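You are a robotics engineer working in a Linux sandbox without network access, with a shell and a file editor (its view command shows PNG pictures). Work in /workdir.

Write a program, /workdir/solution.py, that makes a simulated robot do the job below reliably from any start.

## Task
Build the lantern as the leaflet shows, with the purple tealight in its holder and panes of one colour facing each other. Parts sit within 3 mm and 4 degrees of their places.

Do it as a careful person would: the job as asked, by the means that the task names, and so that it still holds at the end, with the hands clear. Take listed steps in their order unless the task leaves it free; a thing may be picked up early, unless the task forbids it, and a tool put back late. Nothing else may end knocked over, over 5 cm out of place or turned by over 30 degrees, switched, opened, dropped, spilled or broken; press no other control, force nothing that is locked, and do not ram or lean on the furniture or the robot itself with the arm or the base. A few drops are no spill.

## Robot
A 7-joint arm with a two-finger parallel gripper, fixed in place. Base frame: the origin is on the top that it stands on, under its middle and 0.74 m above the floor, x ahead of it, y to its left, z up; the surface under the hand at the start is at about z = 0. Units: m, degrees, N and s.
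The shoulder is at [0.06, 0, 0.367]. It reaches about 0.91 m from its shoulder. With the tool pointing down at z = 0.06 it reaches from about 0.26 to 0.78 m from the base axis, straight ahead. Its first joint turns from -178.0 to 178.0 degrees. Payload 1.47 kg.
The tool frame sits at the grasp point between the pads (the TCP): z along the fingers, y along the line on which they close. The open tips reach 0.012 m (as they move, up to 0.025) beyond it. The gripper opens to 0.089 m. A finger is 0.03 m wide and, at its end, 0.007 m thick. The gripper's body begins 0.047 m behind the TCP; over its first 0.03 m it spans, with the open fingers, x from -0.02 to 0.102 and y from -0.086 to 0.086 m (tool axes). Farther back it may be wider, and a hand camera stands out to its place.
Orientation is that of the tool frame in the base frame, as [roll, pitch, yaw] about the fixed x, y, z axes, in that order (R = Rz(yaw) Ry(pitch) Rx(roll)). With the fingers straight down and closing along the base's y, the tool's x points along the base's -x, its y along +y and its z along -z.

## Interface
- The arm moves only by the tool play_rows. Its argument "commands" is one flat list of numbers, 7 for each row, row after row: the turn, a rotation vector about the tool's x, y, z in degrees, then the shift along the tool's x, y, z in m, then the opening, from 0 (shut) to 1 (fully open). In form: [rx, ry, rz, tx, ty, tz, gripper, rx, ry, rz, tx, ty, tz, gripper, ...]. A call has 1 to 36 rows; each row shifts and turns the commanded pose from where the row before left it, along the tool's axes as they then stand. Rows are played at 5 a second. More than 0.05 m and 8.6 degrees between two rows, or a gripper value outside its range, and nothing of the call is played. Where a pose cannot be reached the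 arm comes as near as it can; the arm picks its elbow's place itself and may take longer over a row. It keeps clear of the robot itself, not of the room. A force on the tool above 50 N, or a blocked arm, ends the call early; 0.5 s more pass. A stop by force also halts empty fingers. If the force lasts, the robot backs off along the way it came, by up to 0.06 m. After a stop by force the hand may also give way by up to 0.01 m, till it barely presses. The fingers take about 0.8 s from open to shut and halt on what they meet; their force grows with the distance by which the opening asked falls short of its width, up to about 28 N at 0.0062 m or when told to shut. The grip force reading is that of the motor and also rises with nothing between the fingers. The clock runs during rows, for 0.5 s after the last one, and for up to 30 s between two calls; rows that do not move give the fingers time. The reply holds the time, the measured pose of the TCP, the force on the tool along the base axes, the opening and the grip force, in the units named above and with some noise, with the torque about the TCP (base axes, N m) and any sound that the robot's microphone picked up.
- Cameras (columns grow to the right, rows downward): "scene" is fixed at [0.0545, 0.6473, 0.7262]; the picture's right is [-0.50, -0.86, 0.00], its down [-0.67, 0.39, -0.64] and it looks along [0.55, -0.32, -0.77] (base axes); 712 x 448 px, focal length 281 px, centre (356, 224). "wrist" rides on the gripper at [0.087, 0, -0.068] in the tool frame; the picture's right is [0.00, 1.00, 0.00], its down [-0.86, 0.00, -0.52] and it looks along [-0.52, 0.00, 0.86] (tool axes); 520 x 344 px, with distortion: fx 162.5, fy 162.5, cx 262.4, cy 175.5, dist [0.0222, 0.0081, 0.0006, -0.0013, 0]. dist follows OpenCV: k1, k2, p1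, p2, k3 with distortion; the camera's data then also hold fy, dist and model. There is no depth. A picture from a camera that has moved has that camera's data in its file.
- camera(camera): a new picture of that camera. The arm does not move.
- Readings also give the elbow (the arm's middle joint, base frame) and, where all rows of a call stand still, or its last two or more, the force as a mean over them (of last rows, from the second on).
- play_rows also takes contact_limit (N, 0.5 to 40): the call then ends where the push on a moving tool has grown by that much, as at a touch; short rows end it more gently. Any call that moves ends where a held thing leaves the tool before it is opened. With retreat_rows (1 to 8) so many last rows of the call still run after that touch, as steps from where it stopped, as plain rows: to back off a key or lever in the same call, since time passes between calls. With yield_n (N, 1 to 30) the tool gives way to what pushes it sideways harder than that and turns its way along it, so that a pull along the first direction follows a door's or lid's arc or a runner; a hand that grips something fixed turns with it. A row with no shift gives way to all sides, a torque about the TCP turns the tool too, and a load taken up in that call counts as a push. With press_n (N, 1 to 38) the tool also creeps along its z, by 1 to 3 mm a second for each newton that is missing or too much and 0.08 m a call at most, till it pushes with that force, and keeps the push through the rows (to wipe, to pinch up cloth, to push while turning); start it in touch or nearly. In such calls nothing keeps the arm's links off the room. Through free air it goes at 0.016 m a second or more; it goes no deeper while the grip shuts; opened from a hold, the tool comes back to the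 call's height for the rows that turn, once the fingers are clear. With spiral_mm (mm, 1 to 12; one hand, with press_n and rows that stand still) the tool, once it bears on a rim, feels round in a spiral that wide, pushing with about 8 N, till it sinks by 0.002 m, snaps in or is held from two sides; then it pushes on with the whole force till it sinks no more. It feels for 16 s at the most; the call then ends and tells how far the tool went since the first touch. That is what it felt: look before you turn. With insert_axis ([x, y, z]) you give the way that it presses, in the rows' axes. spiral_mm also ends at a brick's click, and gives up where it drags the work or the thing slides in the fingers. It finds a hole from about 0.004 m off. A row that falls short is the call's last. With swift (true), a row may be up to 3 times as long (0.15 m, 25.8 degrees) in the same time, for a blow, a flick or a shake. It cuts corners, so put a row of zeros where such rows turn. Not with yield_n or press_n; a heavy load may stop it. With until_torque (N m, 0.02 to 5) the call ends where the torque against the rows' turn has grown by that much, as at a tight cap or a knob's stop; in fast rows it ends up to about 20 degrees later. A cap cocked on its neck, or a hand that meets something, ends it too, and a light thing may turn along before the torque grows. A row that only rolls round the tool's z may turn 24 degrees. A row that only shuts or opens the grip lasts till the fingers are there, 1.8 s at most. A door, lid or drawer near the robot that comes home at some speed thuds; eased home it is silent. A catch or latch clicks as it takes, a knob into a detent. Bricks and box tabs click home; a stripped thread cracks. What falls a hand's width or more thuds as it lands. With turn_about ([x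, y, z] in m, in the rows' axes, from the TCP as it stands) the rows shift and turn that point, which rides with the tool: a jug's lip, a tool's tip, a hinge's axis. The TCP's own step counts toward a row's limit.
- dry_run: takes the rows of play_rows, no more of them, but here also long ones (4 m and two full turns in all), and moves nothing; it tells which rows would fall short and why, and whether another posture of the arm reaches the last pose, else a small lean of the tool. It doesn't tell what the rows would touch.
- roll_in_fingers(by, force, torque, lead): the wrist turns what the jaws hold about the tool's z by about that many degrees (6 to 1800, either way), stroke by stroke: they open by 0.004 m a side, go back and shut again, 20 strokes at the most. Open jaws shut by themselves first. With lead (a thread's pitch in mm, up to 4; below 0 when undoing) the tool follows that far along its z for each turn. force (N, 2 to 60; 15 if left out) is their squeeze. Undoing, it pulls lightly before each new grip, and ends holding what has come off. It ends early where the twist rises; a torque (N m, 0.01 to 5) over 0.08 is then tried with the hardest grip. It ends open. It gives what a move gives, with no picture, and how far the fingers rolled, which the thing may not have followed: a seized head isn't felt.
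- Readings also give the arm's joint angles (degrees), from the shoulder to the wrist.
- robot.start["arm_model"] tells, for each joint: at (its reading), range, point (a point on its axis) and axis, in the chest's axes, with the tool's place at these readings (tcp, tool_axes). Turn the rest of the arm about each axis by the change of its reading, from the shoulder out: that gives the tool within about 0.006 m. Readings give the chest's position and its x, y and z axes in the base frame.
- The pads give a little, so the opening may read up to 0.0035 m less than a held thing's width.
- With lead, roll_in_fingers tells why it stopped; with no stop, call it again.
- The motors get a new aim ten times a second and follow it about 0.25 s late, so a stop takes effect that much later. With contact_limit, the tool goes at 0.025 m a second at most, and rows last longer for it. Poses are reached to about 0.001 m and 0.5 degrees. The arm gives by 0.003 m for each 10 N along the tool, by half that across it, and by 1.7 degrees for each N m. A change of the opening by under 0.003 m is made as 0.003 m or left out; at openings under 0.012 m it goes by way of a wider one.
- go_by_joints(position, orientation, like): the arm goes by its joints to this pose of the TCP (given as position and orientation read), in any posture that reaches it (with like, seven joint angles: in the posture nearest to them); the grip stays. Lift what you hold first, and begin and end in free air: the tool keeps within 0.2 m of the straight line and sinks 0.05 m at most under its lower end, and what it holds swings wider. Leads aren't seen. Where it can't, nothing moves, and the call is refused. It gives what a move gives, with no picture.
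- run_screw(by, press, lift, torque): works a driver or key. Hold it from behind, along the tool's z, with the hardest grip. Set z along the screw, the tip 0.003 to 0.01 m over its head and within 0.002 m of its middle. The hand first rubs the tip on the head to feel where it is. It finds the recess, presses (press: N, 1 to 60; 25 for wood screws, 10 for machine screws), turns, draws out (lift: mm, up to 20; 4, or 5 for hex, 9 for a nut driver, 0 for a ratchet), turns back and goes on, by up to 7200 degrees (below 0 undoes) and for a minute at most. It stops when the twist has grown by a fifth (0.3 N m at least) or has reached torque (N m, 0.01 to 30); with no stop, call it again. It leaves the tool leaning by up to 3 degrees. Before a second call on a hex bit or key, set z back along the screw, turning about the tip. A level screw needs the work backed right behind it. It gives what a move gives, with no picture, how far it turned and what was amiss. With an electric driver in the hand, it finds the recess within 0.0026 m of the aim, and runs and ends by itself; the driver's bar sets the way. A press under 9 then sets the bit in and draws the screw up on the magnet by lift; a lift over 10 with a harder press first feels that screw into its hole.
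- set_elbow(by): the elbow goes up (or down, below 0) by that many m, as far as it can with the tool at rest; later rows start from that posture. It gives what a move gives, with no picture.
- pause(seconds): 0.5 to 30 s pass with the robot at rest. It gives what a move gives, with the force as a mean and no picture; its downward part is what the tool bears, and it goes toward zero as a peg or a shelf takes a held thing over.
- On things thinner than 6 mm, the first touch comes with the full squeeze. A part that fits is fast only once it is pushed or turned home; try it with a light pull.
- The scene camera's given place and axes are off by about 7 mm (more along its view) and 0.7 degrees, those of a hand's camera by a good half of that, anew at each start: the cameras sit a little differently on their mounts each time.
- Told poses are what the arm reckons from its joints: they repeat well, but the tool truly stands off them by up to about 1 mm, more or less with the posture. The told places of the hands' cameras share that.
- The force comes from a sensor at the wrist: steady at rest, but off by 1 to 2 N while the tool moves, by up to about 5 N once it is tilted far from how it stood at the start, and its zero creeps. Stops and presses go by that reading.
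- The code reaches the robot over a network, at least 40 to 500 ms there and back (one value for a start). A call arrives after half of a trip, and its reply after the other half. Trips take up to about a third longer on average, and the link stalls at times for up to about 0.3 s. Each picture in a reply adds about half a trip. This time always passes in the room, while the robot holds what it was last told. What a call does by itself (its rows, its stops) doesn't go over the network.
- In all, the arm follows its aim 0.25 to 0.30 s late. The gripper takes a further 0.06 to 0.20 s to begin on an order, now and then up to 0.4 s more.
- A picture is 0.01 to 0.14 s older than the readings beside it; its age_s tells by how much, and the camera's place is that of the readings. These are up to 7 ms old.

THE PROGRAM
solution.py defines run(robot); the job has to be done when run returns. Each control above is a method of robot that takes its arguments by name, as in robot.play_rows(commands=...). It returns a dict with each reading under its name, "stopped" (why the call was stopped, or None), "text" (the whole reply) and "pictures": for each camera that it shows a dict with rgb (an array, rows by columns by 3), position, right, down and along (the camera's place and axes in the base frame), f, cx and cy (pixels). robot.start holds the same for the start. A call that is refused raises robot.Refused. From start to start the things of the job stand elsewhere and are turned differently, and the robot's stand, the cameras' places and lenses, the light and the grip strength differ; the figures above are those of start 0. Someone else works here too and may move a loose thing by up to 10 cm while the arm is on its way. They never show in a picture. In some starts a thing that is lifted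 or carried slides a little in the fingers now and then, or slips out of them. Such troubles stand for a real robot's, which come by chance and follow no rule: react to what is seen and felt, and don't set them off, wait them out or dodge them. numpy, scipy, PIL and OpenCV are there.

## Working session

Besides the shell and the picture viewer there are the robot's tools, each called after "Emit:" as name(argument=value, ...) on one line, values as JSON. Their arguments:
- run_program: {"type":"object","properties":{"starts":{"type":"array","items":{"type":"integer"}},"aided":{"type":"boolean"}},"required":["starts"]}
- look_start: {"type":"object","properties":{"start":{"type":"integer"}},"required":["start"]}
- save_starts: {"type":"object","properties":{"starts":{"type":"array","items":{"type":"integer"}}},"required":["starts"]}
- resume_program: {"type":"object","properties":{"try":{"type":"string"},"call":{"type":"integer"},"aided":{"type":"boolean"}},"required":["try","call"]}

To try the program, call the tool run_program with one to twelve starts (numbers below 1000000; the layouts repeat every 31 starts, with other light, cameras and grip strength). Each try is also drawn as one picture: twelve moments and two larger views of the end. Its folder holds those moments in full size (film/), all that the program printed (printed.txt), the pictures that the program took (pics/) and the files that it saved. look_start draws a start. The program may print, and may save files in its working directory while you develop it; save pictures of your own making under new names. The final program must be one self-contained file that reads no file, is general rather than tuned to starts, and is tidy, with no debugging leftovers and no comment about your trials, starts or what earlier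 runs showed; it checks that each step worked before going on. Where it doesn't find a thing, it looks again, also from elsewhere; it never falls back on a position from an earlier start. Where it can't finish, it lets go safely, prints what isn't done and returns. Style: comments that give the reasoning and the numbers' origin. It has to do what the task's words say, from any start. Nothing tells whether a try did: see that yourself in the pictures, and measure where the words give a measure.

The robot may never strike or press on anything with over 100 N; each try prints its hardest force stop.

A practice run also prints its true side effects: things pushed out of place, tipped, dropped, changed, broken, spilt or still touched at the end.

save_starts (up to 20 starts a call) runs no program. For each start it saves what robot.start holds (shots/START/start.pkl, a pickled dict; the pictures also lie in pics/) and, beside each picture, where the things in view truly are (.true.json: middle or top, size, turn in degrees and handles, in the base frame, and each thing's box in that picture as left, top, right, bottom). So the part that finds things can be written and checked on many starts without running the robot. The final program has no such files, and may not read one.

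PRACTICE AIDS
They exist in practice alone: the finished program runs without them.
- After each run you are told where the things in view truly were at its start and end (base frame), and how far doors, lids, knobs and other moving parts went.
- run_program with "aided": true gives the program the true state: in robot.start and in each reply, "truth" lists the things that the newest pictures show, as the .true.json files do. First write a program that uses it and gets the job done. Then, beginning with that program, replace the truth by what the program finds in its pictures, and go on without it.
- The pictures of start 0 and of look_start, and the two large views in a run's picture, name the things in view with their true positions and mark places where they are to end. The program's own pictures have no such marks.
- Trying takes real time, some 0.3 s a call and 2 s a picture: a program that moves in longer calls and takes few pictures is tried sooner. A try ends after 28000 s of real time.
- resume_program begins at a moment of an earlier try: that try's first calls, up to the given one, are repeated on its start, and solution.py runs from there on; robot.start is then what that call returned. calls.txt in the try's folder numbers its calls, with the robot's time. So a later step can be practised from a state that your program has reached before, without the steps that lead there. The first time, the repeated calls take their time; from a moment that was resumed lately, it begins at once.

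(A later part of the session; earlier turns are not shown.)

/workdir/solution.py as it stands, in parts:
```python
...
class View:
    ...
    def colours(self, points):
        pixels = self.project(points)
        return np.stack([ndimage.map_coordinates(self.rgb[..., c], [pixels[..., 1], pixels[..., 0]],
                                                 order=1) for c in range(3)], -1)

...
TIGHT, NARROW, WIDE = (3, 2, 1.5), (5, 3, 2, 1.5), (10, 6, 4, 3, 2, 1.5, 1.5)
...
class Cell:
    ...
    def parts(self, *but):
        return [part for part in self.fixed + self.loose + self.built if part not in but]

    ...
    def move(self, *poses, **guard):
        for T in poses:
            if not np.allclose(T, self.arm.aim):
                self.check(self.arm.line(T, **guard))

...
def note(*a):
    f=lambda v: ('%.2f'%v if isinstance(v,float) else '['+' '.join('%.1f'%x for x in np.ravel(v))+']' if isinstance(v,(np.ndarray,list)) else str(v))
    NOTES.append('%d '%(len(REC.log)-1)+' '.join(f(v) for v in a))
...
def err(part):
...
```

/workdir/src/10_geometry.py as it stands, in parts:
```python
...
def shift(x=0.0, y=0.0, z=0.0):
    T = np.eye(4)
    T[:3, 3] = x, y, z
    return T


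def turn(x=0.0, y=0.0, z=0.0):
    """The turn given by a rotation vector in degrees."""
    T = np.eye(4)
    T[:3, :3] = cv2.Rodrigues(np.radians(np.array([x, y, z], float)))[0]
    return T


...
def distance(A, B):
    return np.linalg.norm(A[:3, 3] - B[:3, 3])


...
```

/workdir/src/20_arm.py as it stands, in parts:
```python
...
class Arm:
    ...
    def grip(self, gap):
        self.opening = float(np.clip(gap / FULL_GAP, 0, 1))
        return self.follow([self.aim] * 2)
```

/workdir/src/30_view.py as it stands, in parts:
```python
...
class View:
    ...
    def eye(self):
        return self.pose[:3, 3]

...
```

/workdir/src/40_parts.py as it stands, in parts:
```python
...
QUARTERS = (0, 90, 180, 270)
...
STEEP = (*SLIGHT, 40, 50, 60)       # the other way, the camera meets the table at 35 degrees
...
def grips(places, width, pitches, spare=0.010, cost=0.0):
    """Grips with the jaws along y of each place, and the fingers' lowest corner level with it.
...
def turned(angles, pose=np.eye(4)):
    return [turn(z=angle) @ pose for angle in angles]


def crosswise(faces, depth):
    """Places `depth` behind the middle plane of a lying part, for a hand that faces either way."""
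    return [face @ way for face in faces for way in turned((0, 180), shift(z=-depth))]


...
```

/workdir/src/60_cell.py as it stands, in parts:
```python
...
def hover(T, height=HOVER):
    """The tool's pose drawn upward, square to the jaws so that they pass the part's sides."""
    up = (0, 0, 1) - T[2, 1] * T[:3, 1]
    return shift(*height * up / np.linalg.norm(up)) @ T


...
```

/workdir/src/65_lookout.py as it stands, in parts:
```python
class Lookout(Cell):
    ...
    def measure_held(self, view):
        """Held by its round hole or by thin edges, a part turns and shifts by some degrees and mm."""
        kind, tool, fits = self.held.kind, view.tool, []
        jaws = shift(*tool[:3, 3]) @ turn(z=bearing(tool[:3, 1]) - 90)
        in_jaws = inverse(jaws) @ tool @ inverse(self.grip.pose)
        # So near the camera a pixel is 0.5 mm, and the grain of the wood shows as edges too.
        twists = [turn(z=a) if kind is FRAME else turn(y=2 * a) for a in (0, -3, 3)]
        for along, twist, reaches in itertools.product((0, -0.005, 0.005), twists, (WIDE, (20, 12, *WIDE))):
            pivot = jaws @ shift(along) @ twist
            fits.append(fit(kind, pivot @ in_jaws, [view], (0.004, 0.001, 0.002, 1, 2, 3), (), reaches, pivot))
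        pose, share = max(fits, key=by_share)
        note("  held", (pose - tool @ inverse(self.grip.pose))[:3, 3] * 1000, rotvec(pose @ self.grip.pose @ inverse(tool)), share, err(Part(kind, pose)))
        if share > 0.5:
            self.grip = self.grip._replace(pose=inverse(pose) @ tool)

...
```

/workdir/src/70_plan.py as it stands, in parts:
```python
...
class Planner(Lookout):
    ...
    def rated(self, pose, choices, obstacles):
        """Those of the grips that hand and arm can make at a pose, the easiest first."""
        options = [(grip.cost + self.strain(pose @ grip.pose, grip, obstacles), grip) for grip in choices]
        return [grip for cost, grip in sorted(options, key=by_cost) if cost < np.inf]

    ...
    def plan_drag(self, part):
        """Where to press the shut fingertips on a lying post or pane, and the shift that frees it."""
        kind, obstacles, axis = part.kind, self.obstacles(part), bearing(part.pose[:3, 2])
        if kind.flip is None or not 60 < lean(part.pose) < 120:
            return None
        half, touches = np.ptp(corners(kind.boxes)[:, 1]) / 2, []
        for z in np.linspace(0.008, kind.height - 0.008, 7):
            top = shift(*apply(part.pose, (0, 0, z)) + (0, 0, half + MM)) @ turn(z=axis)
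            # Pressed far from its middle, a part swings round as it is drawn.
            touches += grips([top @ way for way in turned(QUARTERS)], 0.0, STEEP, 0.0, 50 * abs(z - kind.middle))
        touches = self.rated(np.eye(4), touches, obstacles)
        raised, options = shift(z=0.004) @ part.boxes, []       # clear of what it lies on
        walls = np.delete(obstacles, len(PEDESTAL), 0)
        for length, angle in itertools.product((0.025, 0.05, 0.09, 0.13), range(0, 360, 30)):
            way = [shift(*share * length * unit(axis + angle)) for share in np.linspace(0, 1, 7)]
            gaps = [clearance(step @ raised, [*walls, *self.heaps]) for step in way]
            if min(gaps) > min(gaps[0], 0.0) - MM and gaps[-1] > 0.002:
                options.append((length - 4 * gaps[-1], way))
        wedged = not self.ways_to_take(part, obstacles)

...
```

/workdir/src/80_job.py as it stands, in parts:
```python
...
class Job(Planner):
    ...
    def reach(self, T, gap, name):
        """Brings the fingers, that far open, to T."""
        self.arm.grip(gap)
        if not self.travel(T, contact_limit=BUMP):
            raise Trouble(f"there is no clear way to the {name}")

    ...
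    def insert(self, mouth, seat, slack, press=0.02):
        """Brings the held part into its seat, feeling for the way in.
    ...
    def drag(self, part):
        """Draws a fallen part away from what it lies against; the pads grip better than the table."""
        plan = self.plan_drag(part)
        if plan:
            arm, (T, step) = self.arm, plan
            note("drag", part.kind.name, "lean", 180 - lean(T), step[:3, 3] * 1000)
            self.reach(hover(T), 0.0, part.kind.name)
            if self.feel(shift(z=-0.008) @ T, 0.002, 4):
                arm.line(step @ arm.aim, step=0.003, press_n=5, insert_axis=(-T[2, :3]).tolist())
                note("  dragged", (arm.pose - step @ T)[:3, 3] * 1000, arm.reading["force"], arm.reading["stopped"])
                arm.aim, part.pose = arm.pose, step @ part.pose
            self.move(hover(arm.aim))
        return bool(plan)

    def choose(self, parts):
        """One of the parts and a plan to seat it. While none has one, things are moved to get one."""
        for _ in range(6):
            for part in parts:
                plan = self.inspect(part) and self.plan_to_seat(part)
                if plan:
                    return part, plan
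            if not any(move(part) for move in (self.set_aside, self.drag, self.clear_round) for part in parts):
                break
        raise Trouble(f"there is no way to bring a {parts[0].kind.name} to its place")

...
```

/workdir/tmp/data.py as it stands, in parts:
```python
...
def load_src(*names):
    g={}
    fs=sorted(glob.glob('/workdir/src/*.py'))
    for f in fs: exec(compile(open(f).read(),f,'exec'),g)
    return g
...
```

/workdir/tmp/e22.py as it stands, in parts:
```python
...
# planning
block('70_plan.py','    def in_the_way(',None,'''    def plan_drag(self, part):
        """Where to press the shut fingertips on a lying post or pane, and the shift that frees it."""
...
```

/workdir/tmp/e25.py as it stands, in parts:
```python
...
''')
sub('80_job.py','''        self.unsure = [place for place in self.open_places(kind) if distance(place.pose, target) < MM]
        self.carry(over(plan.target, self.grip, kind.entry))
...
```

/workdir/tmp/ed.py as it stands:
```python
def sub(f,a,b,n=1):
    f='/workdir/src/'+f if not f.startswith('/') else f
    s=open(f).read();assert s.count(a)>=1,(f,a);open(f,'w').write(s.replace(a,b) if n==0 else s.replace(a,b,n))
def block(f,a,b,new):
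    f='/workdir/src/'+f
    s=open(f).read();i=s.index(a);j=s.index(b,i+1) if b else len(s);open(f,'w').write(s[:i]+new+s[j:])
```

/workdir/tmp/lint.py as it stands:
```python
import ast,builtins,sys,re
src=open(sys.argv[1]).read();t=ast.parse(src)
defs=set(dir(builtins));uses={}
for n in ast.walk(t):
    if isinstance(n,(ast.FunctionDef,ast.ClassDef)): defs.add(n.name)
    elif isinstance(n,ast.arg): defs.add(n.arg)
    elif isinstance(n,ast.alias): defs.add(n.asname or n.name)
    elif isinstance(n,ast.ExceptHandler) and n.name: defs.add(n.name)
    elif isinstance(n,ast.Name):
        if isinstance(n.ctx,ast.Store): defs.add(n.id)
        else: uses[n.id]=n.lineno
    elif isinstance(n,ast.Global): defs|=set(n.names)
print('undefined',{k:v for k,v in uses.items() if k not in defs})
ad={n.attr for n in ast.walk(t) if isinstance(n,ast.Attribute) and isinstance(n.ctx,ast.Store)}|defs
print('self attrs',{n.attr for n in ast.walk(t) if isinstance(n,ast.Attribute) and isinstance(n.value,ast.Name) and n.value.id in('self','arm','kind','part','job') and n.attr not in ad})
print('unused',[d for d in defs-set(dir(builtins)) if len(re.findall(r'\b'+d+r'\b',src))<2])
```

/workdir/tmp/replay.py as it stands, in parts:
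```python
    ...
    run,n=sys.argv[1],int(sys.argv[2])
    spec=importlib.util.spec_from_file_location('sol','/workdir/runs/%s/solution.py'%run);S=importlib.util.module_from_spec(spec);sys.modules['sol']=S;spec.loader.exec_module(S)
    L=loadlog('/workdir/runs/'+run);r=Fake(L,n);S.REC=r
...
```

Emit:
resume_program(try="022_start34", call=804, aided=true)

```text
start 34: the program ran to its end; ended at 1482 s after 106 calls; force stops 0; side effects: none; picture: runs/033_start34/film.png
truly, at the start (base frame, m): lantern base middle [0.433, -0.011, 0.013], turned -11.0 degrees; corner post middle [0.748, 0.201, 0.076], turned 45.0 degrees; orange pane middle [0.367, -0.152, 0.062], turned -45.0 degrees; corner post middle [0.71, 0.162, 0.076], turned 135.0 degrees; green pane middle [0.291, -0.228, 0.062], turned -45.0 degrees; corner post middle [0.672, 0.124, 0.076], turned 45.0 degrees; orange pane middle [0.329, -0.19, 0.062], turned -45.0 degrees; corner post middle [0.634, 0.086, 0.076], turned 135.0 degrees; green pane middle [0.253, -0.266, 0.062], turned -45.0 degrees; candle holder middle [0.475, 0.189, 0.013], turned -24.0 degrees; purple tealight middle [0.566, 0.216, 0.017], turned -125.0 degrees; top frame middle [0.221, -0.122, 0.022], turned -135.0 degrees; chimney cap middle [0.717, 0.26, 0.032], turned -135.0 degrees; post board middle [0.626, 0.208, 0.013], turned -135.0 degrees
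truly, at the end (base frame, m): lantern base middle [0.433, -0.011, 0.013], turned -11.0 degrees; corner post middle [0.379, -0.047, 0.075], turned -11.0 degrees; orange pane middle [0.322, -0.056, 0.023], turned 26.0 degrees; corner post middle [0.487, 0.025, 0.075], turned 169.0 degrees; green pane middle [0.387, -0.001, 0.079], turned 79.0 degrees; corner post middle [0.469, -0.065, 0.075], turned 169.0 degrees; orange pane middle [0.442, 0.034, 0.079], turned -11.0 degrees; corner post middle [0.397, 0.043, 0.075], turned -12.0 degrees; green pane middle [0.478, -0.02, 0.079], turned 79.0 degrees; candle holder middle [0.433, -0.011, 0.029], turned 69.0 degrees; purple tealight middle [0.434, -0.011, 0.036], turned -152.0 degrees; top frame middle [0.221, -0.122, 0.022], turned -135.0 degrees; chimney cap middle [0.717, 0.26, 0.032], turned -135.0 degrees; pane board middle [0.258, -0.159, 0.014], turned -135.0 degrees; lantern leaflet middle [0.601, -0.189, 0.133], turned -133.0 degrees; post board middle [0.626, 0.208, 0.013], turned -135.0 degrees
Setback: the orange pane is not where it was seen.
Setback: the orange pane is not where it was seen.
Not done; still to go in: orange pane, top frame, cap.
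```

```bash
cd /workdir/tmp; cat ../runs/033_start34/notes.txt | cut -c1-150; echo; grep -v "sits\|found" ../runs/032_start31/notes.txt | cut -c1-140 | tail -48
```

```text
0 start keys 1
22 found base 0.22/<-1 0 0 L0/0 y-0.2>
22   lantern moved [-1.1 0.4 -0.0] -0.16 0.89 <-1 0 0 L0/0 y-0.2>
22 found fixed 0.13/<-18 18 3 L1/0 y0.3> 0.50/<-1 2 -9 L0/0 y0.1> 0.30/<-1 0 -9 L0/0 y0.0>
22 found cap 0.250182 <-1 1 -3 L3/0>
22 found top frame 0.20336059 <-1 0 0 L1/0 y0.1>
22 found orange pane 0.2269034 <-1 0 1 L89/90>
22 found orange pane 0.06107626 <3 3 1 L5/0 y-3.1>
22 found green pane 0.13810658 <-1 4 -2 L1/0 y0.7>
22 found green pane 0.09612789 <4 7 -6 L6/0 y-6.7>
29   lantern moved [-0.1 -0.1 -0.1] -0.09 0.85 <-1 0 0 L0/0 y-0.2>
29   sits orange pane 0.58 <-1 0 -1 L0/0 y-0.2>
29   sits orange pane -0.01 <-19 -90 -1 L0/0 y-0.2>
29   sits green pane 1.15 <0 -1 -1 L0/0 y-0.2>
29   sits green pane 0.59 <-1 0 -1 L0/0 y-0.2>
29   sits post 0.67 [0.6 0.0 130.0] <-1 0 0 L0/0 y179.7>
29   sits post 0.59 [0.4 -0.4 130.0] <-1 1 0 L0/180 y90.6>
29   sits post 0.57 [-0.3 0.4 130.0] <-1 0 0 L0/0 y179.7>
29   sits post 0.81 [0.0 0.7 130.0] <-1 0 0 L0/180 y89.8>
29 found cap 0.250182 <-1 1 -3 L3/0>
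29 found top frame 0.20290866 <-1 0 0 L1/0 y0.2>
29 found orange pane 0.22646451 <-1 0 1 L89/90>
39 measured orange pane 0.88 <-1 -1 1 L90/90> 3
39   usual 0.44 <0 0 -9 L90/90>
39   plans 0
39   plans 0
39   plans 0
39   plans 0
39 drag orange pane lean 0.00 [-20.0 40.3 0.0]
44   dragged [-0.3 -0.1 -14.5] [-0.4 0.5 0.9] None
53 measured orange pane 0.40 <-15 29 0 L90/90> 3
53   usual 0.26 <-13 29 -9 L90/90>
53 SETBACK the orange pane is not where it was seen
74 found base 0.22/<-1 1 0 L0/0 y-0.1>
74   lantern moved [-0.1 0.2 0.2] 0.08 0.90 <-1 1 0 L0/0 y-0.2>
74 found fixed 0.12/<-18 17 4 L1/0 y0.3> 0.45/<-1 2 -8 L0/0 y0.3> 0.27/<-2 0 -9 L0/0 y-0.0>
74 found cap 0.2692893 <-2 0 -1 L2/0>
74 found top frame 0.20124848 <0 0 1 L0/0 y-0.1>
74 found orange pane 0.20751381 <0 1 2 L91/90>
81   lantern moved [0.5 -0.4 -0.0] -0.11 0.91 <-1 0 0 L0/0 y-0.3>
81   sits orange pane -0.00 <-19 -90 0 L0/0 y-0.3>
81   sits post 0.49 [-0.0 -0.4 130.0] <-1 0 0 L0/0 y179.7>
81   sits post 0.68 [0.1 0.4 130.0] <-1 0 0 L0/180 y90.8>
81   sits post 0.75 [-0.0 0.6 130.0] <-1 0 0 L0/0 y179.8>
81   sits post 0.76 [0.1 0.4 130.0] <0 0 0 L0/180 y89.7>
91 measured orange pane 0.90 <0 0 1 L90/90> 3
91   usual 0.42 <0 1 -9 L90/90>
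91   plans 0
91   plans 0
91   plans 0
91   plans 0
91 drag orange pane lean 0.00 [-20.3 40.2 0.0]
96   dragged [0.1 0.2 -16.0] [-0.7 0.4 0.9] None
105 measured orange pane 0.37 <-15 30 -6 L81/100> 3
105   usual 0.19 <-18 33 -12 L90/100>
105 SETBACK the orange pane is not where it was seen
106 cpu 71.44

65 pick green pane tool lean 30.00 in part 60.00 at target 30.00 drop 0.00
71   expect [-0.4 -0.4 1.1] 0.91
76   gripped 83.60 [0.2 0.2 0.2] [0.1 0.0 0.0] [-0.1 0.2 0.3 0.0 0.0 -0.4]
79 refused [-64.5 -7.7 19.4 157.8 -19.1 -0.5 24.0]
81 refused [-59.2 -1.8 13.5 148.3 -22.1 10.1 41.1]
97   try 0 0 height 0.12 [-0.2 -1.2 -0.6]
108 measured green pane 0.92 <0 -1 0 L90/90> 2
108   usual 0.92 <0 0 0 L90/90>
108   plans 6 24.39
108   plans 319 14.26
108   plans 7 22.06
108 pick green pane tool lean 0.00 in part 90.00 at target 0.00 drop 0.00
115   expect [-0.6 -0.2 1.1] 0.83
123   gripped 83.60 [0.3 -0.1 -0.4] [-0.0 0.0 -0.0] [0.6 -0.1 -0.4 -0.4 0.7 0.0]
141   try 0 0 height 0.35 [-0.5 -1.3 -0.3]
155 measured green pane 0.97 <0 0 0 L90/90> 3
155   usual 0.95 <0 -1 0 L90/90>
155   plans 7 22.06
155 pick green pane tool lean 30.00 in part 60.00 at target 60.00 drop 0.05
161   expect [-0.5 -0.2 0.4] 0.97
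165   gripped 83.60 [0.2 0.2 0.1] [0.0 -0.0 -0.1] [0.1 -0.1 0.6 0.0 0.0 -0.2]
179   held [0.1 -0.2 0.4] [0.4 -0.2 0.4] 0.85 <1 0 0 L1/179 y0.2>
179   tops [0.1 -0.5] [-0.1 0.3]
184   try 0 0 height -0.44 [-0.3 -1.8 -1.9]
190   pushed home 0.03
198   lantern moved [0.1 -0.2 -0.0] 0.03 0.86 <0 0 0 L0/0 y-0.0>
204 measured top frame 0.87 <0 0 0 L0/0 y0.4> 3
204   plans 24 1.37
204 pick top frame tool lean 0.18 in part 0.00 at target 0.01 drop 0.00
208   expect [-0.2 -0.8 0.0] 0.88
210   gripped 37.20 [0.3 0.2 -0.1] [-0.1 0.2 -0.0] [0.1 0.2 0.1 -0.8 -0.4 0.0]
219   held [0.2 0.2 -0.1] [0.9 -0.4 -0.5] 0.73 <0 -1 0 L1/0 y-0.2>
219   lantern moved [-0.4 0.1 -0.0] -0.00 0.94 <0 0 0 L0/0 y-0.0>
219   tops [-0.1 -0.3 -0.1 0.1] [0.2 0.0 0.2 0.4]
231   try 0 0 height 0.60 [-0.9 -1.8 0.2]
240   lantern moved [-0.2 0.1 -0.1] 0.01 0.81 <0 0 0 L0/0 y0.0>
252 measured cap 0.84 <1 -1 -1 L0/0> 3
252   usual 0.83 <1 -1 -1 L0/0>
252   plans 1272 0.00
252 pick cap tool lean 0.00 in part 0.00 at target 0.01 drop 0.00
257   expect [0.5 0.1 0.6] 0.80
259   gripped 19.10 [-0.0 0.0 0.1] [0.0 -0.1 0.0] [0.2 0.4 0.0 -0.3 -0.1 0.1]
267   lantern moved [0.5 -0.8 0.0] -0.33 0.70 <1 -1 0 L0/0 y-0.2>
273   try 0 0 height 0.10 [-0.7 -2.0 -0.4]
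275 pinch cap 0
283 pinch cap 1
298   lantern moved [-0.0 0.2 -0.0] -0.06 0.79 <0 1 0 L0/0 y-0.1>
299 cpu 68.31
```

```bash
cd /workdir/tmp; python - <<'E'
from ed import *
sub('70_plan.py','''        touches = self.rated(np.eye(4), touches, obstacles)
''','''        untried = [grip for grip in touches if all(distance(grip.pose, T) > 0.01 for T in self.missed)]
        touches = self.rated(np.eye(4), untried, obstacles)
''')
sub('80_job.py','''            self.reach(hover(T), 0.0, part.kind.name)
''','''            self.reach(hover(T), 0.0, part.kind.name)
            self.missed.append(T)       # if the part stays here, it is pressed elsewhere next time
''')
E
cd ..; cat src/10_geometry.py src/30_view.py src/50_find.py
```

```text
import copy
import functools
import itertools
from collections import namedtuple
from operator import itemgetter

import cv2
import numpy as np
from scipy import ndimage
from scipy.spatial.transform import Rotation

MM = 0.001
by_cost = itemgetter(0)     # options are tuples that begin with their cost
by_share = itemgetter(1)    # a fit is a pose and the share of its edges that were found


class Trouble(Exception):
    """A step did not work; the message says what was seen or felt."""


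# --------------------------------------------------------------------------
# Poses (4 x 4 matrices, metres and degrees) and boxes
# --------------------------------------------------------------------------

def shift(x=0.0, y=0.0, z=0.0):
    T = np.eye(4)
    T[:3, 3] = x, y, z
    return T


def turn(x=0.0, y=0.0, z=0.0):
    """The turn given by a rotation vector in degrees."""
    T = np.eye(4)
    T[:3, :3] = cv2.Rodrigues(np.radians(np.array([x, y, z], float)))[0]
    return T


def nudge(v):
    """A shift v[:3] and a turn v[3:] as one pose."""
    return shift(*v[:3]) @ turn(*v[3:6])


def inverse(T):
    return np.linalg.inv(T)


def apply(T, points):
    return np.asarray(points) @ T[:3, :3].T + T[:3, 3]


def rotvec(T):
    return Rotation.from_matrix(T[:3, :3]).as_rotvec(degrees=True)


def wrap(angle, period=360.0):
    return (angle + period / 2) % period - period / 2


def unit(angle):
    return np.array([np.cos(np.radians(angle)), np.sin(np.radians(angle)), 0.0])


def bearing(v):
    return np.degrees(np.arctan2(v[1], v[0]))


def lean(T):
    """The angle between a pose's z axis and the vertical."""
    return np.degrees(np.arccos(np.clip(T[2, 2], -1, 1)))


def steepness(v):
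    """The sine of a direction's angle over the xy plane."""
    return v[2] / np.linalg.norm(v)


def distance(A, B):
    return np.linalg.norm(A[:3, 3] - B[:3, 3])


def between(A, B, share):
    """The pose that lies this share of the way from A to B."""
    step = shift(*(share * (B - A)[:3, 3]))
    return step @ A @ turn(*(share * rotvec(inverse(A) @ B)))


def steps(A, B, step):
    """Poses from A to B, at most `step` and 6 degrees apart; the last one is B."""
    angle = np.linalg.norm(rotvec(inverse(A) @ B))
    count = int(max(distance(A, B) / step, angle / 6)) + 1
    return [between(A, B, (i + 1) / count) for i in range(count)]


def lattice(x, y, z):
    return np.stack(np.meshgrid(x, y, z, indexing="ij"), -1).reshape(-1, 3)


def hand_down(heading, pitch=0.0):
    """Fingers down with the camera toward `heading`; pitch swings them toward the camera."""
    return turn(z=heading) @ turn(x=180) @ turn(y=pitch)


def box(x, y, z):
    """A box from its spans, as the matrix that maps the cube [-1, 1] onto it."""
    spans = np.array([x, y, z], float)
    return shift(*spans.mean(1)) @ np.diag([*np.ptp(spans, axis=1) / 2, 1.0])


def disc(radius, z):
    """Four boxes that together make the octagon round a disc."""
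    side = radius * np.tan(np.pi / 8)
    return [turn(z=a) @ box((-radius, radius), (-side, side), z) for a in (0, 45, 90, 135)]


def clearance(boxes_a, boxes_b):
    """The least gap between two sets of boxes (separating axes; below 0 they overlap)."""
    A, B = np.asarray(boxes_a).reshape(-1, 4, 4), np.asarray(boxes_b).reshape(-1, 4, 4)
    apart = B[None, :, :3, 3] - A[:, None, :3, 3]
    reach = np.abs(A[:, None, :3, :3]).sum(3) + np.abs(B[None, :, :3, :3]).sum(3)
    i, j = np.nonzero((np.abs(apart) - reach).max(2) < 0.03)
    if len(i) == 0:
        return 0.03
    a, b = A[i, :3, :3].transpose(0, 2, 1), B[j, :3, :3].transpose(0, 2, 1)
    axes = np.concatenate([a, b, np.cross(a[:, :, None], b[:, None]).reshape(-1, 9, 3)], 1)
    lengths = np.linalg.norm(axes, axis=2)
    axes = axes / lengths[..., None].clip(1e-12)
    width = np.abs(axes @ np.concatenate([a, b], 1).transpose(0, 2, 1)).sum(2)
    gaps = np.abs(axes @ apart[i, j][:, :, None])[..., 0] - width
    return min(0.03, np.where(lengths > 1e-12, gaps, -1).max(1).min())     # parallel edges give no axis


def corners(boxes):
    return np.vstack([apply(b, lattice((-1, 1), (-1, 1), (-1, 1))) for b in boxes])


def outside(points, boxes):
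    """How far each point is outside the nearest of the boxes (below 0 inside)."""
    return np.min([((np.abs(apply(inverse(b), points)) - 1) * np.linalg.norm(b[:3, :3], axis=0)).max(1)
                   for b in boxes], 0)


def hidden(eye, points, boxes):
    """Which of the points lie behind one of the boxes, seen from `eye`."""
    if len(boxes) == 0:
        return np.zeros(len(points), bool)
    M = np.linalg.inv(np.asarray(boxes))
    start = (M[:, :3, :3] @ eye + M[:, :3, 3])[:, None]
    ray = (points - eye) @ M[:, :3, :3].transpose(0, 2, 1) + 1e-12
    t0, t1 = (-1 - start) / ray, (1 - start) / ray
    enter, leave = np.minimum(t0, t1).max(2), np.maximum(t0, t1).min(2)
    return ((enter < leave) & (enter > 0) & (enter < 0.985)).any(0)


# --------------------------------------------------------------------------
# Pictures, and fitting a part's edges to them
# --------------------------------------------------------------------------

def camera_pose(picture):
    T = shift(*picture["position"])
    axes = np.column_stack([picture["right"], picture["down"], picture["along"]])
    T[:3, :3] = Rotation.from_matrix(axes).as_matrix()
    return T


class View:
    """A picture, where it was taken from, and the boxes of the hand that stood in it."""

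    def __init__(self, picture, tool, gap, mount_error):
        self.rgb = picture["rgb"].astype(np.float32)
        self.told = camera_pose(picture)
        self.tool = tool
        self.hand = tool @ hand_boxes(gap)[:-1]
        self.mount_error = mount_error      # shared by all views of one camera
        self.focal = np.array([picture["f"], picture.get("fy", picture["f"])])
        self.centre = np.array([picture["cx"], picture["cy"]])
        self.distortion = np.array(picture.get("dist", np.zeros(5)), float)

    @property
    def pose(self):
        return self.told @ nudge(self.mount_error)

    @property
    def eye(self):
        return self.pose[:3, 3]

    @property
    def pinhole(self):
        return np.vstack([np.c_[np.diag(self.focal), self.centre], (0, 0, 1)])

    def unhidden(self, boxes):
        """A picture without distortion that is 0 on the hand and on the boxes, and else 1."""
        rows, columns = self.rgb.shape[:2]
        pixels = lattice(np.arange(0.5, columns, 2), np.arange(0.5, rows, 2), 1.0)
        far = apply(self.pose, 2 * pixels @ inverse(self.pinhole).T)
        shown = ~np.any([hidden(self.eye, far, [b]) for b in (*self.hand, *boxes)], 0)
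        return cv2.resize(shown.reshape(-1, (rows + 1) // 2).T.astype(np.float32), (columns, rows))

    def moved(self, tool):
        """The same camera with the hand at another pose, to tell what it would see from there."""
        other, step = copy.copy(self), tool @ inverse(self.tool)
        other.tool, other.told, other.hand = tool, step @ self.told, step @ self.hand
        return other

    def project(self, points):
        T = self.pose
        local = (np.asarray(points) - T[:3, 3]) @ T[:3, :3]
        depth = np.maximum(local[..., 2], 1e-3)
        x, y = local[..., 0] / depth, local[..., 1] / depth
        k1, k2, p1, p2, k3 = self.distortion
        r = np.minimum(x * x + y * y, 6.0)      # beyond the corners the lens model folds back
        radial = 1 + r * (k1 + r * (k2 + r * k3))
        bent = np.stack([x * radial + 2 * p1 * x * y + p2 * (r + 2 * x * x),
                         y * radial + 2 * p2 * x * y + p1 * (r + 2 * y * y)], -1)
        return bent * self.focal + self.centre

    def colours(self, points):
        pixels = self.project(points)
        return np.stack([ndimage.map_coordinates(self.rgb[..., c], [pixels[..., 1], pixels[..., 0]],
                                                 order=1) for c in range(3)], -1)

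    def sees(self, points, boxes=()):
        """Which points are in the picture and behind neither the hand nor the boxes."""
        pixels = self.project(points)
        inside = ((pixels > 4) & (pixels < np.array(self.rgb.shape[1::-1]) - 5)).all(1)
        inside &= (points - self.eye) @ self.pose[:3, 2] > 0.01
        return inside & ~hidden(self.eye, points, [*self.hand, *boxes])


def box_edges(body, eye, spacing, keep=0.9):
    """Points on the edges of a box that show from `eye`: rows of [point, tangent, outward].

    `outward` points off the box along its outline, and is zero on a crease between two faces.
    """
    local = apply(inverse(body), eye)
    half = np.linalg.norm(body[:3, :3], axis=0)
    axes = body[:3, :3] / half
    rows = []
    for along in range(3):
        i, j = (along + 1) % 3, (along + 2) % 3
        count = max(2, int(2 * keep * half[along] / spacing))
        spots = np.linspace(-1, 1, count + 1) * min(keep, 1 - MM / half[along])
        for si, sj in itertools.product((-1, 1), repeat=2):
            front_i, front_j = si * local[i] > 1, sj * local[j] > 1
            if not (front_i or front_j):
                continue
            points = np.zeros((count + 1, 3))
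            points[:, along], points[:, i], points[:, j] = spots, si, sj
            outward = sj * axes[:, j] * (not front_j) + si * axes[:, i] * (not front_i)
            rows.append(np.c_[apply(body, points), np.tile([*axes[:, along], *outward], (count + 1, 1))])
    return np.vstack(rows)


def ring_edges(radius, z, eye=None, side=0, count=36, outward=1.0):
    """Points on a circle, all of it or its half toward (side 1) or away from (side -1) `eye`."""
    angle = np.linspace(0, 2 * np.pi, count, endpoint=False)
    radial = np.c_[np.cos(angle), np.sin(angle), 0 * angle]
    rows = np.c_[radius * radial + (0, 0, z), np.cross((0, 0, 1), radial), outward * radial]
    return rows[side * (radial @ eye - radius) > 0.02] if side else rows


def find_edges(view, T, rows, tone, reach):
    """Looks across each model edge, `reach` pixels either way, for the edge in the picture.

    Returns the pixels found, the directions looked along, and a weight (0 where none is).
    `tone` is a mix of red, green and blue that is higher on the part than beside it.
    """
    world = apply(T, rows[:, :3])
    pixels = view.project(world)
    along, outward = (view.project(world + 1e-4 * rows[:, k:k + 3] @ T[:3, :3].T) - pixels
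                      for k in (3, 6))
    normal = along[:, ::-1] * (1, -1) / (np.linalg.norm(along, axis=1, keepdims=True) + 1e-12)
    normal *= np.where((normal * outward).sum(1) < 0, -1, 1)[:, None]
    offsets = np.arange(-reach - 0.75, reach + 0.8, 0.25)
    grid = (pixels[:, None] + offsets[:, None] * normal[:, None]).astype(np.float32)
    profile = cv2.remap(view.rgb, grid[..., 0], grid[..., 1], cv2.INTER_CUBIC)
    drop, offsets = profile[:, :-4] - profile[:, 4:], offsets[2:-2]
    strength = np.linalg.norm(drop, axis=2)
    if tone is not None:
        outline = rows[:, 6:].any(1)
        strength[outline] = drop[outline] @ np.array(tone) / np.linalg.norm(tone)
    before, middle, after = strength[:, :-2], strength[:, 1:-1], strength[:, 2:]
    # Grain gives steps of about 3 grey levels a pixel; a real edge has 5 or more.
    peaks = np.where((middle >= before) & (middle > after) & (middle > 5), middle, 0)
    best = np.argmax(np.sqrt(peaks) * np.exp(-0.5 * (offsets[1:-1] / reach) ** 2), 1)
    a, b, c, peak = (v[np.arange(len(rows)), best] for v in (before, middle, after, peaks))
    offset = offsets[1:-1][best] + 0.125 * np.clip((a - c) / np.minimum(a - 2 * b + c, -1e-6), -1, 1)
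    return pixels + offset[:, None] * normal, normal, np.minimum(peak / 15, 1)


def solve_robustly(residuals, x, spread, scale):
    """A few Gauss-Newton steps with Cauchy weights, and a pull toward x = 0 by `spread`."""
    for _ in range(3):
        errors, weights = residuals(x)
        J = np.column_stack([(residuals(x + d)[0] - errors) * 100 for d in np.diag(spread) / 100])
        weights = weights / (1 + (errors / scale) ** 2)
        H = J.T @ (J * weights[:, None]) + np.eye(len(x))
        x = x - spread * np.linalg.solve(H, J.T @ (weights * errors) + x / spread)
    return x


def shown_edges(kind, T, view, screens):
    """The points on a part's edges that a view shows."""
    rows = kind.edges(apply(inverse(T), view.eye))
    return rows[view.sees(apply(T, rows[:, :3]), screens)]


# How many pixels to look for an edge, round by round. A pixel is 1.2 mm in a close look.
TIGHT, NARROW, WIDE = (3, 2, 1.5), (5, 3, 2, 1.5), (10, 6, 4, 3, 2, 1.5, 1.5)


def fit(kind, guess, views, spread, screens=(), reaches=NARROW, pivot=None, mount_spread=None):
    """Fits a part's pose to its edges in the views; returns it and the share of edges found.

    `spread` tells how far the guess may be off along and about the axes of `pivot` (m and
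    degrees; the part's middle if left out); `screens` are boxes that may hide it. With
    `mount_spread`, the error of the camera's told place is fitted too, and kept.
    """
    spread = np.r_[spread, mount_spread] if mount_spread else np.array(spread, float)
    pivot = guess @ shift(z=kind.middle) if pivot is None else pivot
    mount_error, on_pivot = views[0].mount_error, inverse(pivot) @ guess
    x = np.r_[np.zeros(6), mount_error][:len(spread)]

    def placed(x):
        if mount_spread:
            mount_error[:] = x[6:]
        return pivot @ nudge(x) @ on_pivot

    def residuals(x):
        T = placed(x)
        errors = [((view.project(apply(T, points)) - pixels) * normal).sum(1)
                  for view, points, pixels, normal, _ in found]
        return np.concatenate(errors), np.concatenate([f[4] for f in found])

    for reach in reaches:
        T, found = placed(x), []
        for view in views:
            rows = shown_edges(kind, T, view, screens)
            if len(rows):
                found.append((view, rows[:, :3], *find_edges(view, T, rows, kind.tone, reach)))
        if sum(len(f[1]) for f in found) < 12:
            return guess, 0.0
        x = solve_robustly(residuals, x, spread, reach / 4)
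    errors, weights = residuals(x)
    return placed(x), float(np.mean((np.abs(errors) < 0.7) & (weights > 0)))


# --------------------------------------------------------------------------
# Finding things by their colours
# --------------------------------------------------------------------------

TABLE_SIZE = 0.80, 1.20     # measured in the scene pictures


def tints(view):
    """log(red / green), log(blue / green) and log(green): light and shade change only the last."""
    red, green, blue = np.log(cv2.GaussianBlur(view.rgb, (0, 0), 0.7) + 6).transpose(2, 0, 1)
    return np.dstack([red - green, blue - green, green])


def tints_at(view, points):
    return tints(view)[tuple(view.project(points).round().astype(int).T[::-1])]


def table_tint(samples):
    """The table's pale green is the least red of the bright colours under the hand."""
    bright = samples[samples[:, 2] > np.median(samples[:, 2])]
    return np.median(bright[bright[:, 0] <= np.percentile(bright[:, 0], 30)], 0)


def find_table(views, hand):
    """The table top's pose: x points away from the robot and y along the table."""
    cell, count = 0.01, 280
    ticks = (np.arange(count) - count / 2) * cell
    points = np.stack(np.meshgrid(ticks, ticks, [0.0]), -1).reshape(-1, 3)
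    votes = np.zeros(len(points), np.float32)
    for view in views:
        seen = view.sees(points, PEDESTAL)
        samples = tints_at(view, points[seen])
        near = np.linalg.norm(points[seen, :2] - hand[:2, 3], axis=1) < 0.35
        off = np.abs(samples - table_tint(samples[near]))
        # Other colours count little against it, since things stand on the table too.
        votes[seen] += np.where((off < (0.05, 0.06, 0.7)).all(1), 1, -0.15)
    fits = []
    for angle in np.arange(-135, 45):
        M = cv2.getRotationMatrix2D((count / 2, count / 2), float(angle), 1)
        turned = cv2.warpAffine(votes.reshape(count, count), M, (count, count))
        covered = cv2.blur(turned, tuple(round(side / cell) for side in TABLE_SIZE))
        _, score, _, middle = cv2.minMaxLoc(covered)
        fits.append((score, angle, *ticks[list(middle)] - cell / 2))
    _, angle, x, y = max(fits)
    return turn(z=angle) @ shift(x, y) @ turn(z=180 * (x < 0))


# The middle and the spread of each material's tints, less the table's in the same picture.
MATERIALS = {"table": ((0.00, 0.00, -0.1), (0.02, 0.02, 0.4)),
             "wall": ((0.10, -0.01, -0.9), (0.035, 0.035, 0.5)),
             "pine": ((0.21, -0.22, -0.15), (0.05, 0.05, 0.3)),
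             "red": ((0.95, 0.00, -1.0), (0.15, 0.06, 0.4)),
             "paper": ((0.08, 0.00, 0.15), (0.03, 0.03, 0.25)),
             "slate": ((0.05, 0.07, -0.5), (0.02, 0.02, 0.3)),
             "brass": ((0.30, -0.85, -0.4), (0.11, 0.22, 0.5)),
             "purple": ((0.30, 0.36, -0.25), (0.08, 0.1, 0.3)),
             "walnut": ((0.36, -0.22, -0.95), (0.06, 0.08, 0.35)),
             "copper": ((0.54, -0.25, -0.9), (0.08, 0.08, 0.5)),
             "orange": ((0.43, -0.50, -0.55), (0.1, 0.13, 0.3)),
             "green": ((-0.12, -0.38, -0.55), (0.15, 0.09, 0.35))}
MIRRORS = {"tin": ("paper", "wall", "slate", "purple")}     # it shows every shade of grey, and the wax
CELL = 0.004


def material_share(tint, material):
    """A picture of how likely each pixel is to show a material."""
    odds = {name: np.exp(-0.5 * (((tint - np.float32(middle)) / np.float32(spread)) ** 2).sum(2))
            for name, (middle, spread) in MATERIALS.items()}
    return sum(odds[name] for name in MIRRORS.get(material, [material])) / (sum(odds.values()) + 0.003)


def template(kind):
    """Points in a part, weighted up, and points in a shell round it, weighted down."""
    ends = corners(kind.boxes)
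    margin = 0.012 if np.ptp(ends[:, 0]) > 0.2 else 0.006
    room = 2 * margin * np.array([1, 1, len(kind.levels) > 1])      # none above, if its level is known
    low, high = ends.min(0) - room, ends.max(0) + room
    points = np.random.default_rng(0).uniform(low, high, (5000, 3))
    gap = outside(points, kind.boxes)
    inner, outer = points[gap < -MM][:60], points[(gap > margin) & (gap < 2 * margin)][:80]
    weights = np.r_[np.full(len(inner), 1 / len(inner)), np.full(len(outer), -1 / len(outer))]
    return np.vstack([inner, outer]), weights


def pane_step(pane, views, screens):
    """How much of a pane's tint lies just under its top edge and not just over it: 0 to about 1.

    In the lantern the posts hide a pane's sides, and other panes show through it.
    """
    tint, jumps = np.array(MATERIALS[pane.kind.material][0][:2]), []
    for view in views:
        eye = apply(inverse(pane.pose), view.eye) - (0, 0, pane.kind.height)
        square_on = abs(eye[1]) / np.linalg.norm(eye[1:])
        if square_on > 0.25:
            off = 0.003 + 0.002 / square_on     # clear of the edge's thickness and of the blur
            under, above = (apply(pane.pose, lattice(np.linspace(-0.032, 0.032, 17), 0.0, z))
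                            for z in (pane.kind.height - off, pane.kind.height + off))
            seen = view.sees(under, screens) & view.sees(above, screens)
            jumps += list((tints_at(view, under[seen]) - tints_at(view, above[seen]))[:, :2] @ tint)
    return np.median(jumps) / (tint @ tint) if jumps else 0.0


class Volume:
    """The space over the table: for each cell, the share of views that show a material there."""

    def __init__(self, views, table, screens):
        self.views, self.screens = views, screens
        self.corner = table @ shift(-TABLE_SIZE[0] / 2, -TABLE_SIZE[1] / 2)
        self.shown = [view.unhidden(screens) for view in views]
        top = apply(table, lattice(np.arange(-0.39, 0.4, 0.02), np.arange(-0.59, 0.6, 0.02), 0.0))
        self.tints = [tints(view) - table_tint(tints_at(view, top[view.sees(top, PEDESTAL)]))
                      for view in views]
        self.count = self.spread(self.shown) + 1    # the extra view makes cells that few views see count less

    def spread(self, pictures):
        """The sum of one picture for each view, each cast along its rays through the cells."""
        size = [round(side / CELL) for side in (*TABLE_SIZE, 0.28)]
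        sums = np.zeros(size[::-1], np.float32)
        for view, picture in zip(self.views, pictures):
            for level, layer in enumerate(sums):
                plane = inverse(view.pose) @ self.corner @ shift(z=level * CELL)
                M = view.pinhole @ plane[:3, [0, 1, 3]] * (CELL, CELL, 1)
                layer += cv2.warpPerspective(picture, M, size[:2], flags=cv2.INTER_LINEAR | cv2.WARP_INVERSE_MAP)
        return sums

    @functools.lru_cache(maxsize=1)
    def shares(self, material):
        pictures = [cv2.undistort(material_share(tint, material), view.pinhole, view.distortion) * shown
                    for view, tint, shown in zip(self.views, self.tints, self.shown)]
        return self.spread(pictures) / self.count

    def candidates(self, kind, tilt):
        """Parts at this tilt with much of their colour inside and little round them, best first."""
        points, weights = template(kind)
        shares = self.shares(kind.colour(tilt))
        levels, rows, columns = shares.shape
        stances = [shift(z=level) @ kind.resting(tilt, yaw)
                   for yaw, level in itertools.product(kind.yaws, kind.levels)]
        cells = np.round([apply(stance, points) / CELL for stance in stances]).astype(int)
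        cells[..., 2] = cells[..., 2].clip(0, levels - 1)
        pad = np.abs(cells[..., :2]).max()
        padded = np.pad(shares, ((0, 0), (pad, pad), (pad, pad)), mode="edge")
        scores = np.zeros((len(stances), rows, columns), np.float32)
        for score, stamp in zip(scores, cells + (pad, pad, 0)):
            for weight, (x, y, z) in zip(weights, stamp):
                cv2.scaleAdd(padded[z, y:y + rows, x:x + columns], weight, score, score)
        best = scores.max(0)
        apart = max(7, int(np.ptp(corners(kind.boxes), axis=0)[:2].min() / CELL))
        peaks = np.argwhere((best == ndimage.maximum_filter(best, apart)) & (best > 0.05))
        for y, x in sorted(map(tuple, peaks), key=lambda peak: -best[peak]):
            stance = stances[scores[:, y, x].argmax()]
            yield best[y, x], Part(kind, self.corner @ shift(x * CELL, y * CELL) @ stance)

    def sharpen(self, part, screens):
        """Fits a candidate to its edges and returns the share found.

        Colour tells least about the height, and about which side of a board is the longer one.
        """
        kind, fits = part.kind, []
        part.pose = kind.righted(part.pose, self.views, screens)
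        reaches = (20, 12, 8, 5, 3) if kind in (LEAFLET, BOARD) else NARROW
        # A flat thing looks much the same anywhere along the line of sight.
        sight = sum((view.eye - part.middle for view in self.views
                     if kind.flip is None and view.sees(part.middle[None])[0]), np.array([0, 0, MM]))
        for z, angle in itertools.product((0, -0.011, 0.011) if len(kind.levels) > 1 else (0,),
                                          (0, 90) if kind is BOARD else (0,)):
            guess = Part(kind, shift(*z * sight / sight[2]) @ part.pose @ turn(z=angle))
            if corners(guess.boxes)[:, 2].min() > -0.006:
                hiding = screens + (guess.footing if kind is not LEAFLET else [])
                fits.append(fit(kind, guess.pose, self.views, kind.spread, hiding, reaches))
        part.pose, share = max(fits, key=by_share)
        return share

    def find(self, kind, count, known=(), odds=lambda part: 1.0):
        """Up to `count` parts of a kind that don't run into the known ones or each other."""
        points, weights = template(kind)

        def free(part, others):
            # The base and the holder have hollows for other parts to sit in.
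            taken = [b for other in others if other.kind not in (BASE, HOLDER) for b in other.boxes]
            core = apply(part.pose, points[weights > 0])
            return not taken or np.mean(outside(core, taken) < 0.003) < 0.35

        rated, found = [], []
        for tilt in kind.tilts if count else ():
            rough = (pair for pair in self.candidates(kind, tilt) if free(pair[1], known))
            for score, part in itertools.islice(rough, 3 + count * (1 if tilt else 3)):
                rating = score * self.sharpen(part, [*self.screens, *opaque(known)])
                part.rating = rating  # DEV
                if rating > 0.035:      # parts in plain view rate 0.12 or more
                    rated.append((-rating * odds(part), part))
        for _, part in sorted(rated, key=by_cost):
            if len(found) < count and free(part, [*known, *found]):
                found.append(part)
        return found

    def bareness(self):
        """A 48 mm grid on the table top, and how far each point is inside (or below 0 outside) its bare parts."""
        bare = np.pad(self.shares("table")[0] > 0.4, 1)
        depth = (ndimage.distance_transform_edt(bare) - ndimage.distance_transform_edt(~bare))[1::12, 1::12]
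        rows, columns = np.indices(depth.shape).reshape(2, -1)
        return apply(self.corner, np.c_[columns, rows, 0 * rows] * 12 * CELL), depth.ravel() * CELL
```

```bash
cd /workdir; cat > src/00_about.py <<'E'
"""Builds the tealight lantern in the leaflet's order: holder, tealight, posts, panes, frame, cap.

The hand's camera first looks over the table, and the parts are found by their colours. Each part
is then measured from close by, by fitting its edges in three pictures, which is good to about
1 mm. It is taken with a grip that also suits its seat, lowered until it touches, and looked at in
its place before the next one is begun. After any setback the hand is freed, the table is looked
over anew, and the work goes on from what is seen.
"""

E
cat > mkfinal.py <<'E'
import glob,re
s=''.join(open(f).read() for f in sorted(glob.glob('/workdir/src/*.py')))
s='\n'.join(l for l in s.split('\n') if not re.match(r'\s*(if usual: )?note\(',l) and '# DEV' not in l)
s=re.sub(r'\n{4,}','\n\n\n',s).rstrip()+'\n'
s=re.sub(r'([^\n])\n\n(# -----)',r'\1\n\n\n\2',s)
assert 'note(' not in s and 'err(' not in s and 'truth"' not in s
open('/workdir/solution.py','w').write(s);exec(compile(s,'solution.py','exec'),{})
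print(s.count('\n'),'lines')
E
python mkfinal.py; python tmp/lint.py 2>&1 | tail; awk 'length>108{print FILENAME":"FNR": "length}' solution.py | wc -l;  awk 'length>110 && !/note\(/{print FILENAME":"FNR": "$0}' src/*.py
```

```text
2039 lines
Traceback (most recent call last):
  File "/workdir/tmp/lint.py", line 2, in <module>
    src=open(sys.argv[1]).read();t=ast.parse(src)
             ~~~~~~~~^^^
IndexError: list index out of range
12
src/40_parts.py:209:         for grip in grips(crosswise(turned(QUARTERS, shift(z=z) @ turn(y=90)), 0.006), 0.016, STEEP, cost=cost)]
src/50_find.py:123:                 layer += cv2.warpPerspective(picture, M, size[:2], flags=cv2.INTER_LINEAR | cv2.WARP_INVERSE_MAP)
src/50_find.py:198:         """A 48 mm grid on the table top, and how far each point is inside (or below 0 outside) its bare parts."""
src/65_lookout.py:253:             fits.append(fit(kind, pivot @ in_jaws, [view], (0.004, 0.001, 0.002, 1, 2, 3), (), reaches, pivot))
src/70_plan.py:104:             touches += grips([top @ way for way in turned(QUARTERS)], 0.0, STEEP, 0.0, 50 * abs(z - kind.middle))
src/80_job.py:181:         self.insert(shift(z=0.014) @ target, target, slack, press=0.035)     # a tilted cap sinks as it rights itself
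src/80_job.py:261:             if not any(move(part) for move in (self.set_aside, self.drag, self.clear_round) for part in parts):
```

```bash
cd /workdir/tmp; python - <<'E'
from ed import *
sub('40_parts.py','''        for grip in grips(crosswise(turned(QUARTERS, shift(z=z) @ turn(y=90)), 0.006), 0.016, STEEP, cost=cost)]''',
'''        for grip in grips(crosswise(turned(QUARTERS, shift(z=z) @ turn(y=90)), 0.006),
                          0.016, STEEP, cost=cost)]''')
sub('50_find.py','''                layer += cv2.warpPerspective(picture, M, size[:2], flags=cv2.INTER_LINEAR | cv2.WARP_INVERSE_MAP)''',
'''                layer += cv2.warpPerspective(picture, M, size[:2],
                                             flags=cv2.INTER_LINEAR | cv2.WARP_INVERSE_MAP)''')
sub('50_find.py','''"""A 48 mm grid on the table top, and how far each point is inside (or below 0 outside) its bare parts."""''',
'''"""A 48 mm grid on the table, and how far each point is inside its bare parts (below 0 outside)."""''')
sub('65_lookout.py','''        for along, twist, reaches in itertools.product((0, -0.005, 0.005), twists, (WIDE, (20, 12, *WIDE))):
''','''        spread = (0.004, 0.001, 0.002, 1, 2, 3)
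        for along, twist, reaches in itertools.product((0, -0.005, 0.005), twists, (WIDE, (20, 12, *WIDE))):
''')
sub('65_lookout.py','[view], (0.004, 0.001, 0.002, 1, 2, 3), (), reaches','[view], spread, (), reaches')
sub('70_plan.py','''            # Pressed far from its middle, a part swings round as it is drawn.
            touches += grips([top @ way for way in turned(QUARTERS)], 0.0, STEEP, 0.0, 50 * abs(z - kind.middle))''',
'''            cost = 50 * abs(z - kind.middle)        # pressed far from its middle, a part swings round
            touches += grips([top @ way for way in turned(QUARTERS)], 0.0, STEEP, 0.0, cost)''')
sub('80_job.py','''        self.insert(shift(z=0.014) @ target, target, slack, press=0.035)     # a tilted cap sinks as it rights itself''',
'''        # A tilted cap sinks by up to 3 cm more as it rights itself.
        self.insert(shift(z=0.014) @ target, target, slack, press=0.035)''')
sub('80_job.py','''            if not any(move(part) for move in (self.set_aside, self.drag, self.clear_round) for part in parts):''',
'''            remedies = self.set_aside, self.drag, self.clear_round
            if not any(remedy(part) for remedy in remedies for part in parts):''')
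sub('80_job.py','bring a {parts[0]','bring the {parts[0]')
sub('10_geometry.py','''    return min(0.03, np.where(lengths > 1e-12, gaps, -1).max(1).min())     # parallel edges give no axis''',
'''    gaps[lengths < 1e-12] = -1      # parallel edges give no axis
    return min(0.03, gaps.max(1).min())''')
E
cd ..; python mkfinal.py; python tmp/lint.py solution.py; awk 'length>110{print FILENAME":"FNR": "$0}' solution.py; cat tmp/endcheck.py; ./mk.sh
```

```text
2045 lines
undefined {}
self attrs set()
unused []
from data import *
for d in sorted(glob.glob('/workdir/runs/'+sys.argv[1]+'_*')):
    if not os.path.exists(d+'/log.00'): continue
    L=loadlog(d);T=[r['truth'] for n,k,r in L if isinstance(r,dict) and n=='camera' and 'truth' in r]
    if not T: continue
    B=[tpose(t) for tr in T for t in tr if t['name']=='lantern base'][-1];best=None
    for q in (0,90):
        rows=[]
        for pl in leaflet_places():
            S=B@turn(z=q)@pl.pose;m=apply(S,(0,0,pl.kind.middle));got=None
            for tr in T[::-1]:
                c=[t for t in tr if KIND.get(t['name']) is pl.kind and np.linalg.norm(t['centre']-m)<.02]
                if c: got=c[0];break
            if not got: rows.append((99,99,pl.kind.name));continue
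            tilt=min(got['tilt'],180-got['tilt']) if pl.kind.flip is not None else got['tilt']
            y=0 if pl.kind.alike is ALL_ROUND else abs(wrap(got['yaw']-bearing(S[:3,0]),90))
            rows.append((np.linalg.norm(got['centre']-m)*1000,max(tilt,y),pl.kind.name[:3]+('^' if got['tilt']>90 else '')))
        if best is None or sum(r[0] for r in rows)<sum(r[0] for r in best): best=rows
    print(d[-11:],' '.join('%s %.1f/%.0f'%(n,a,b) for a,b,n in best))
```

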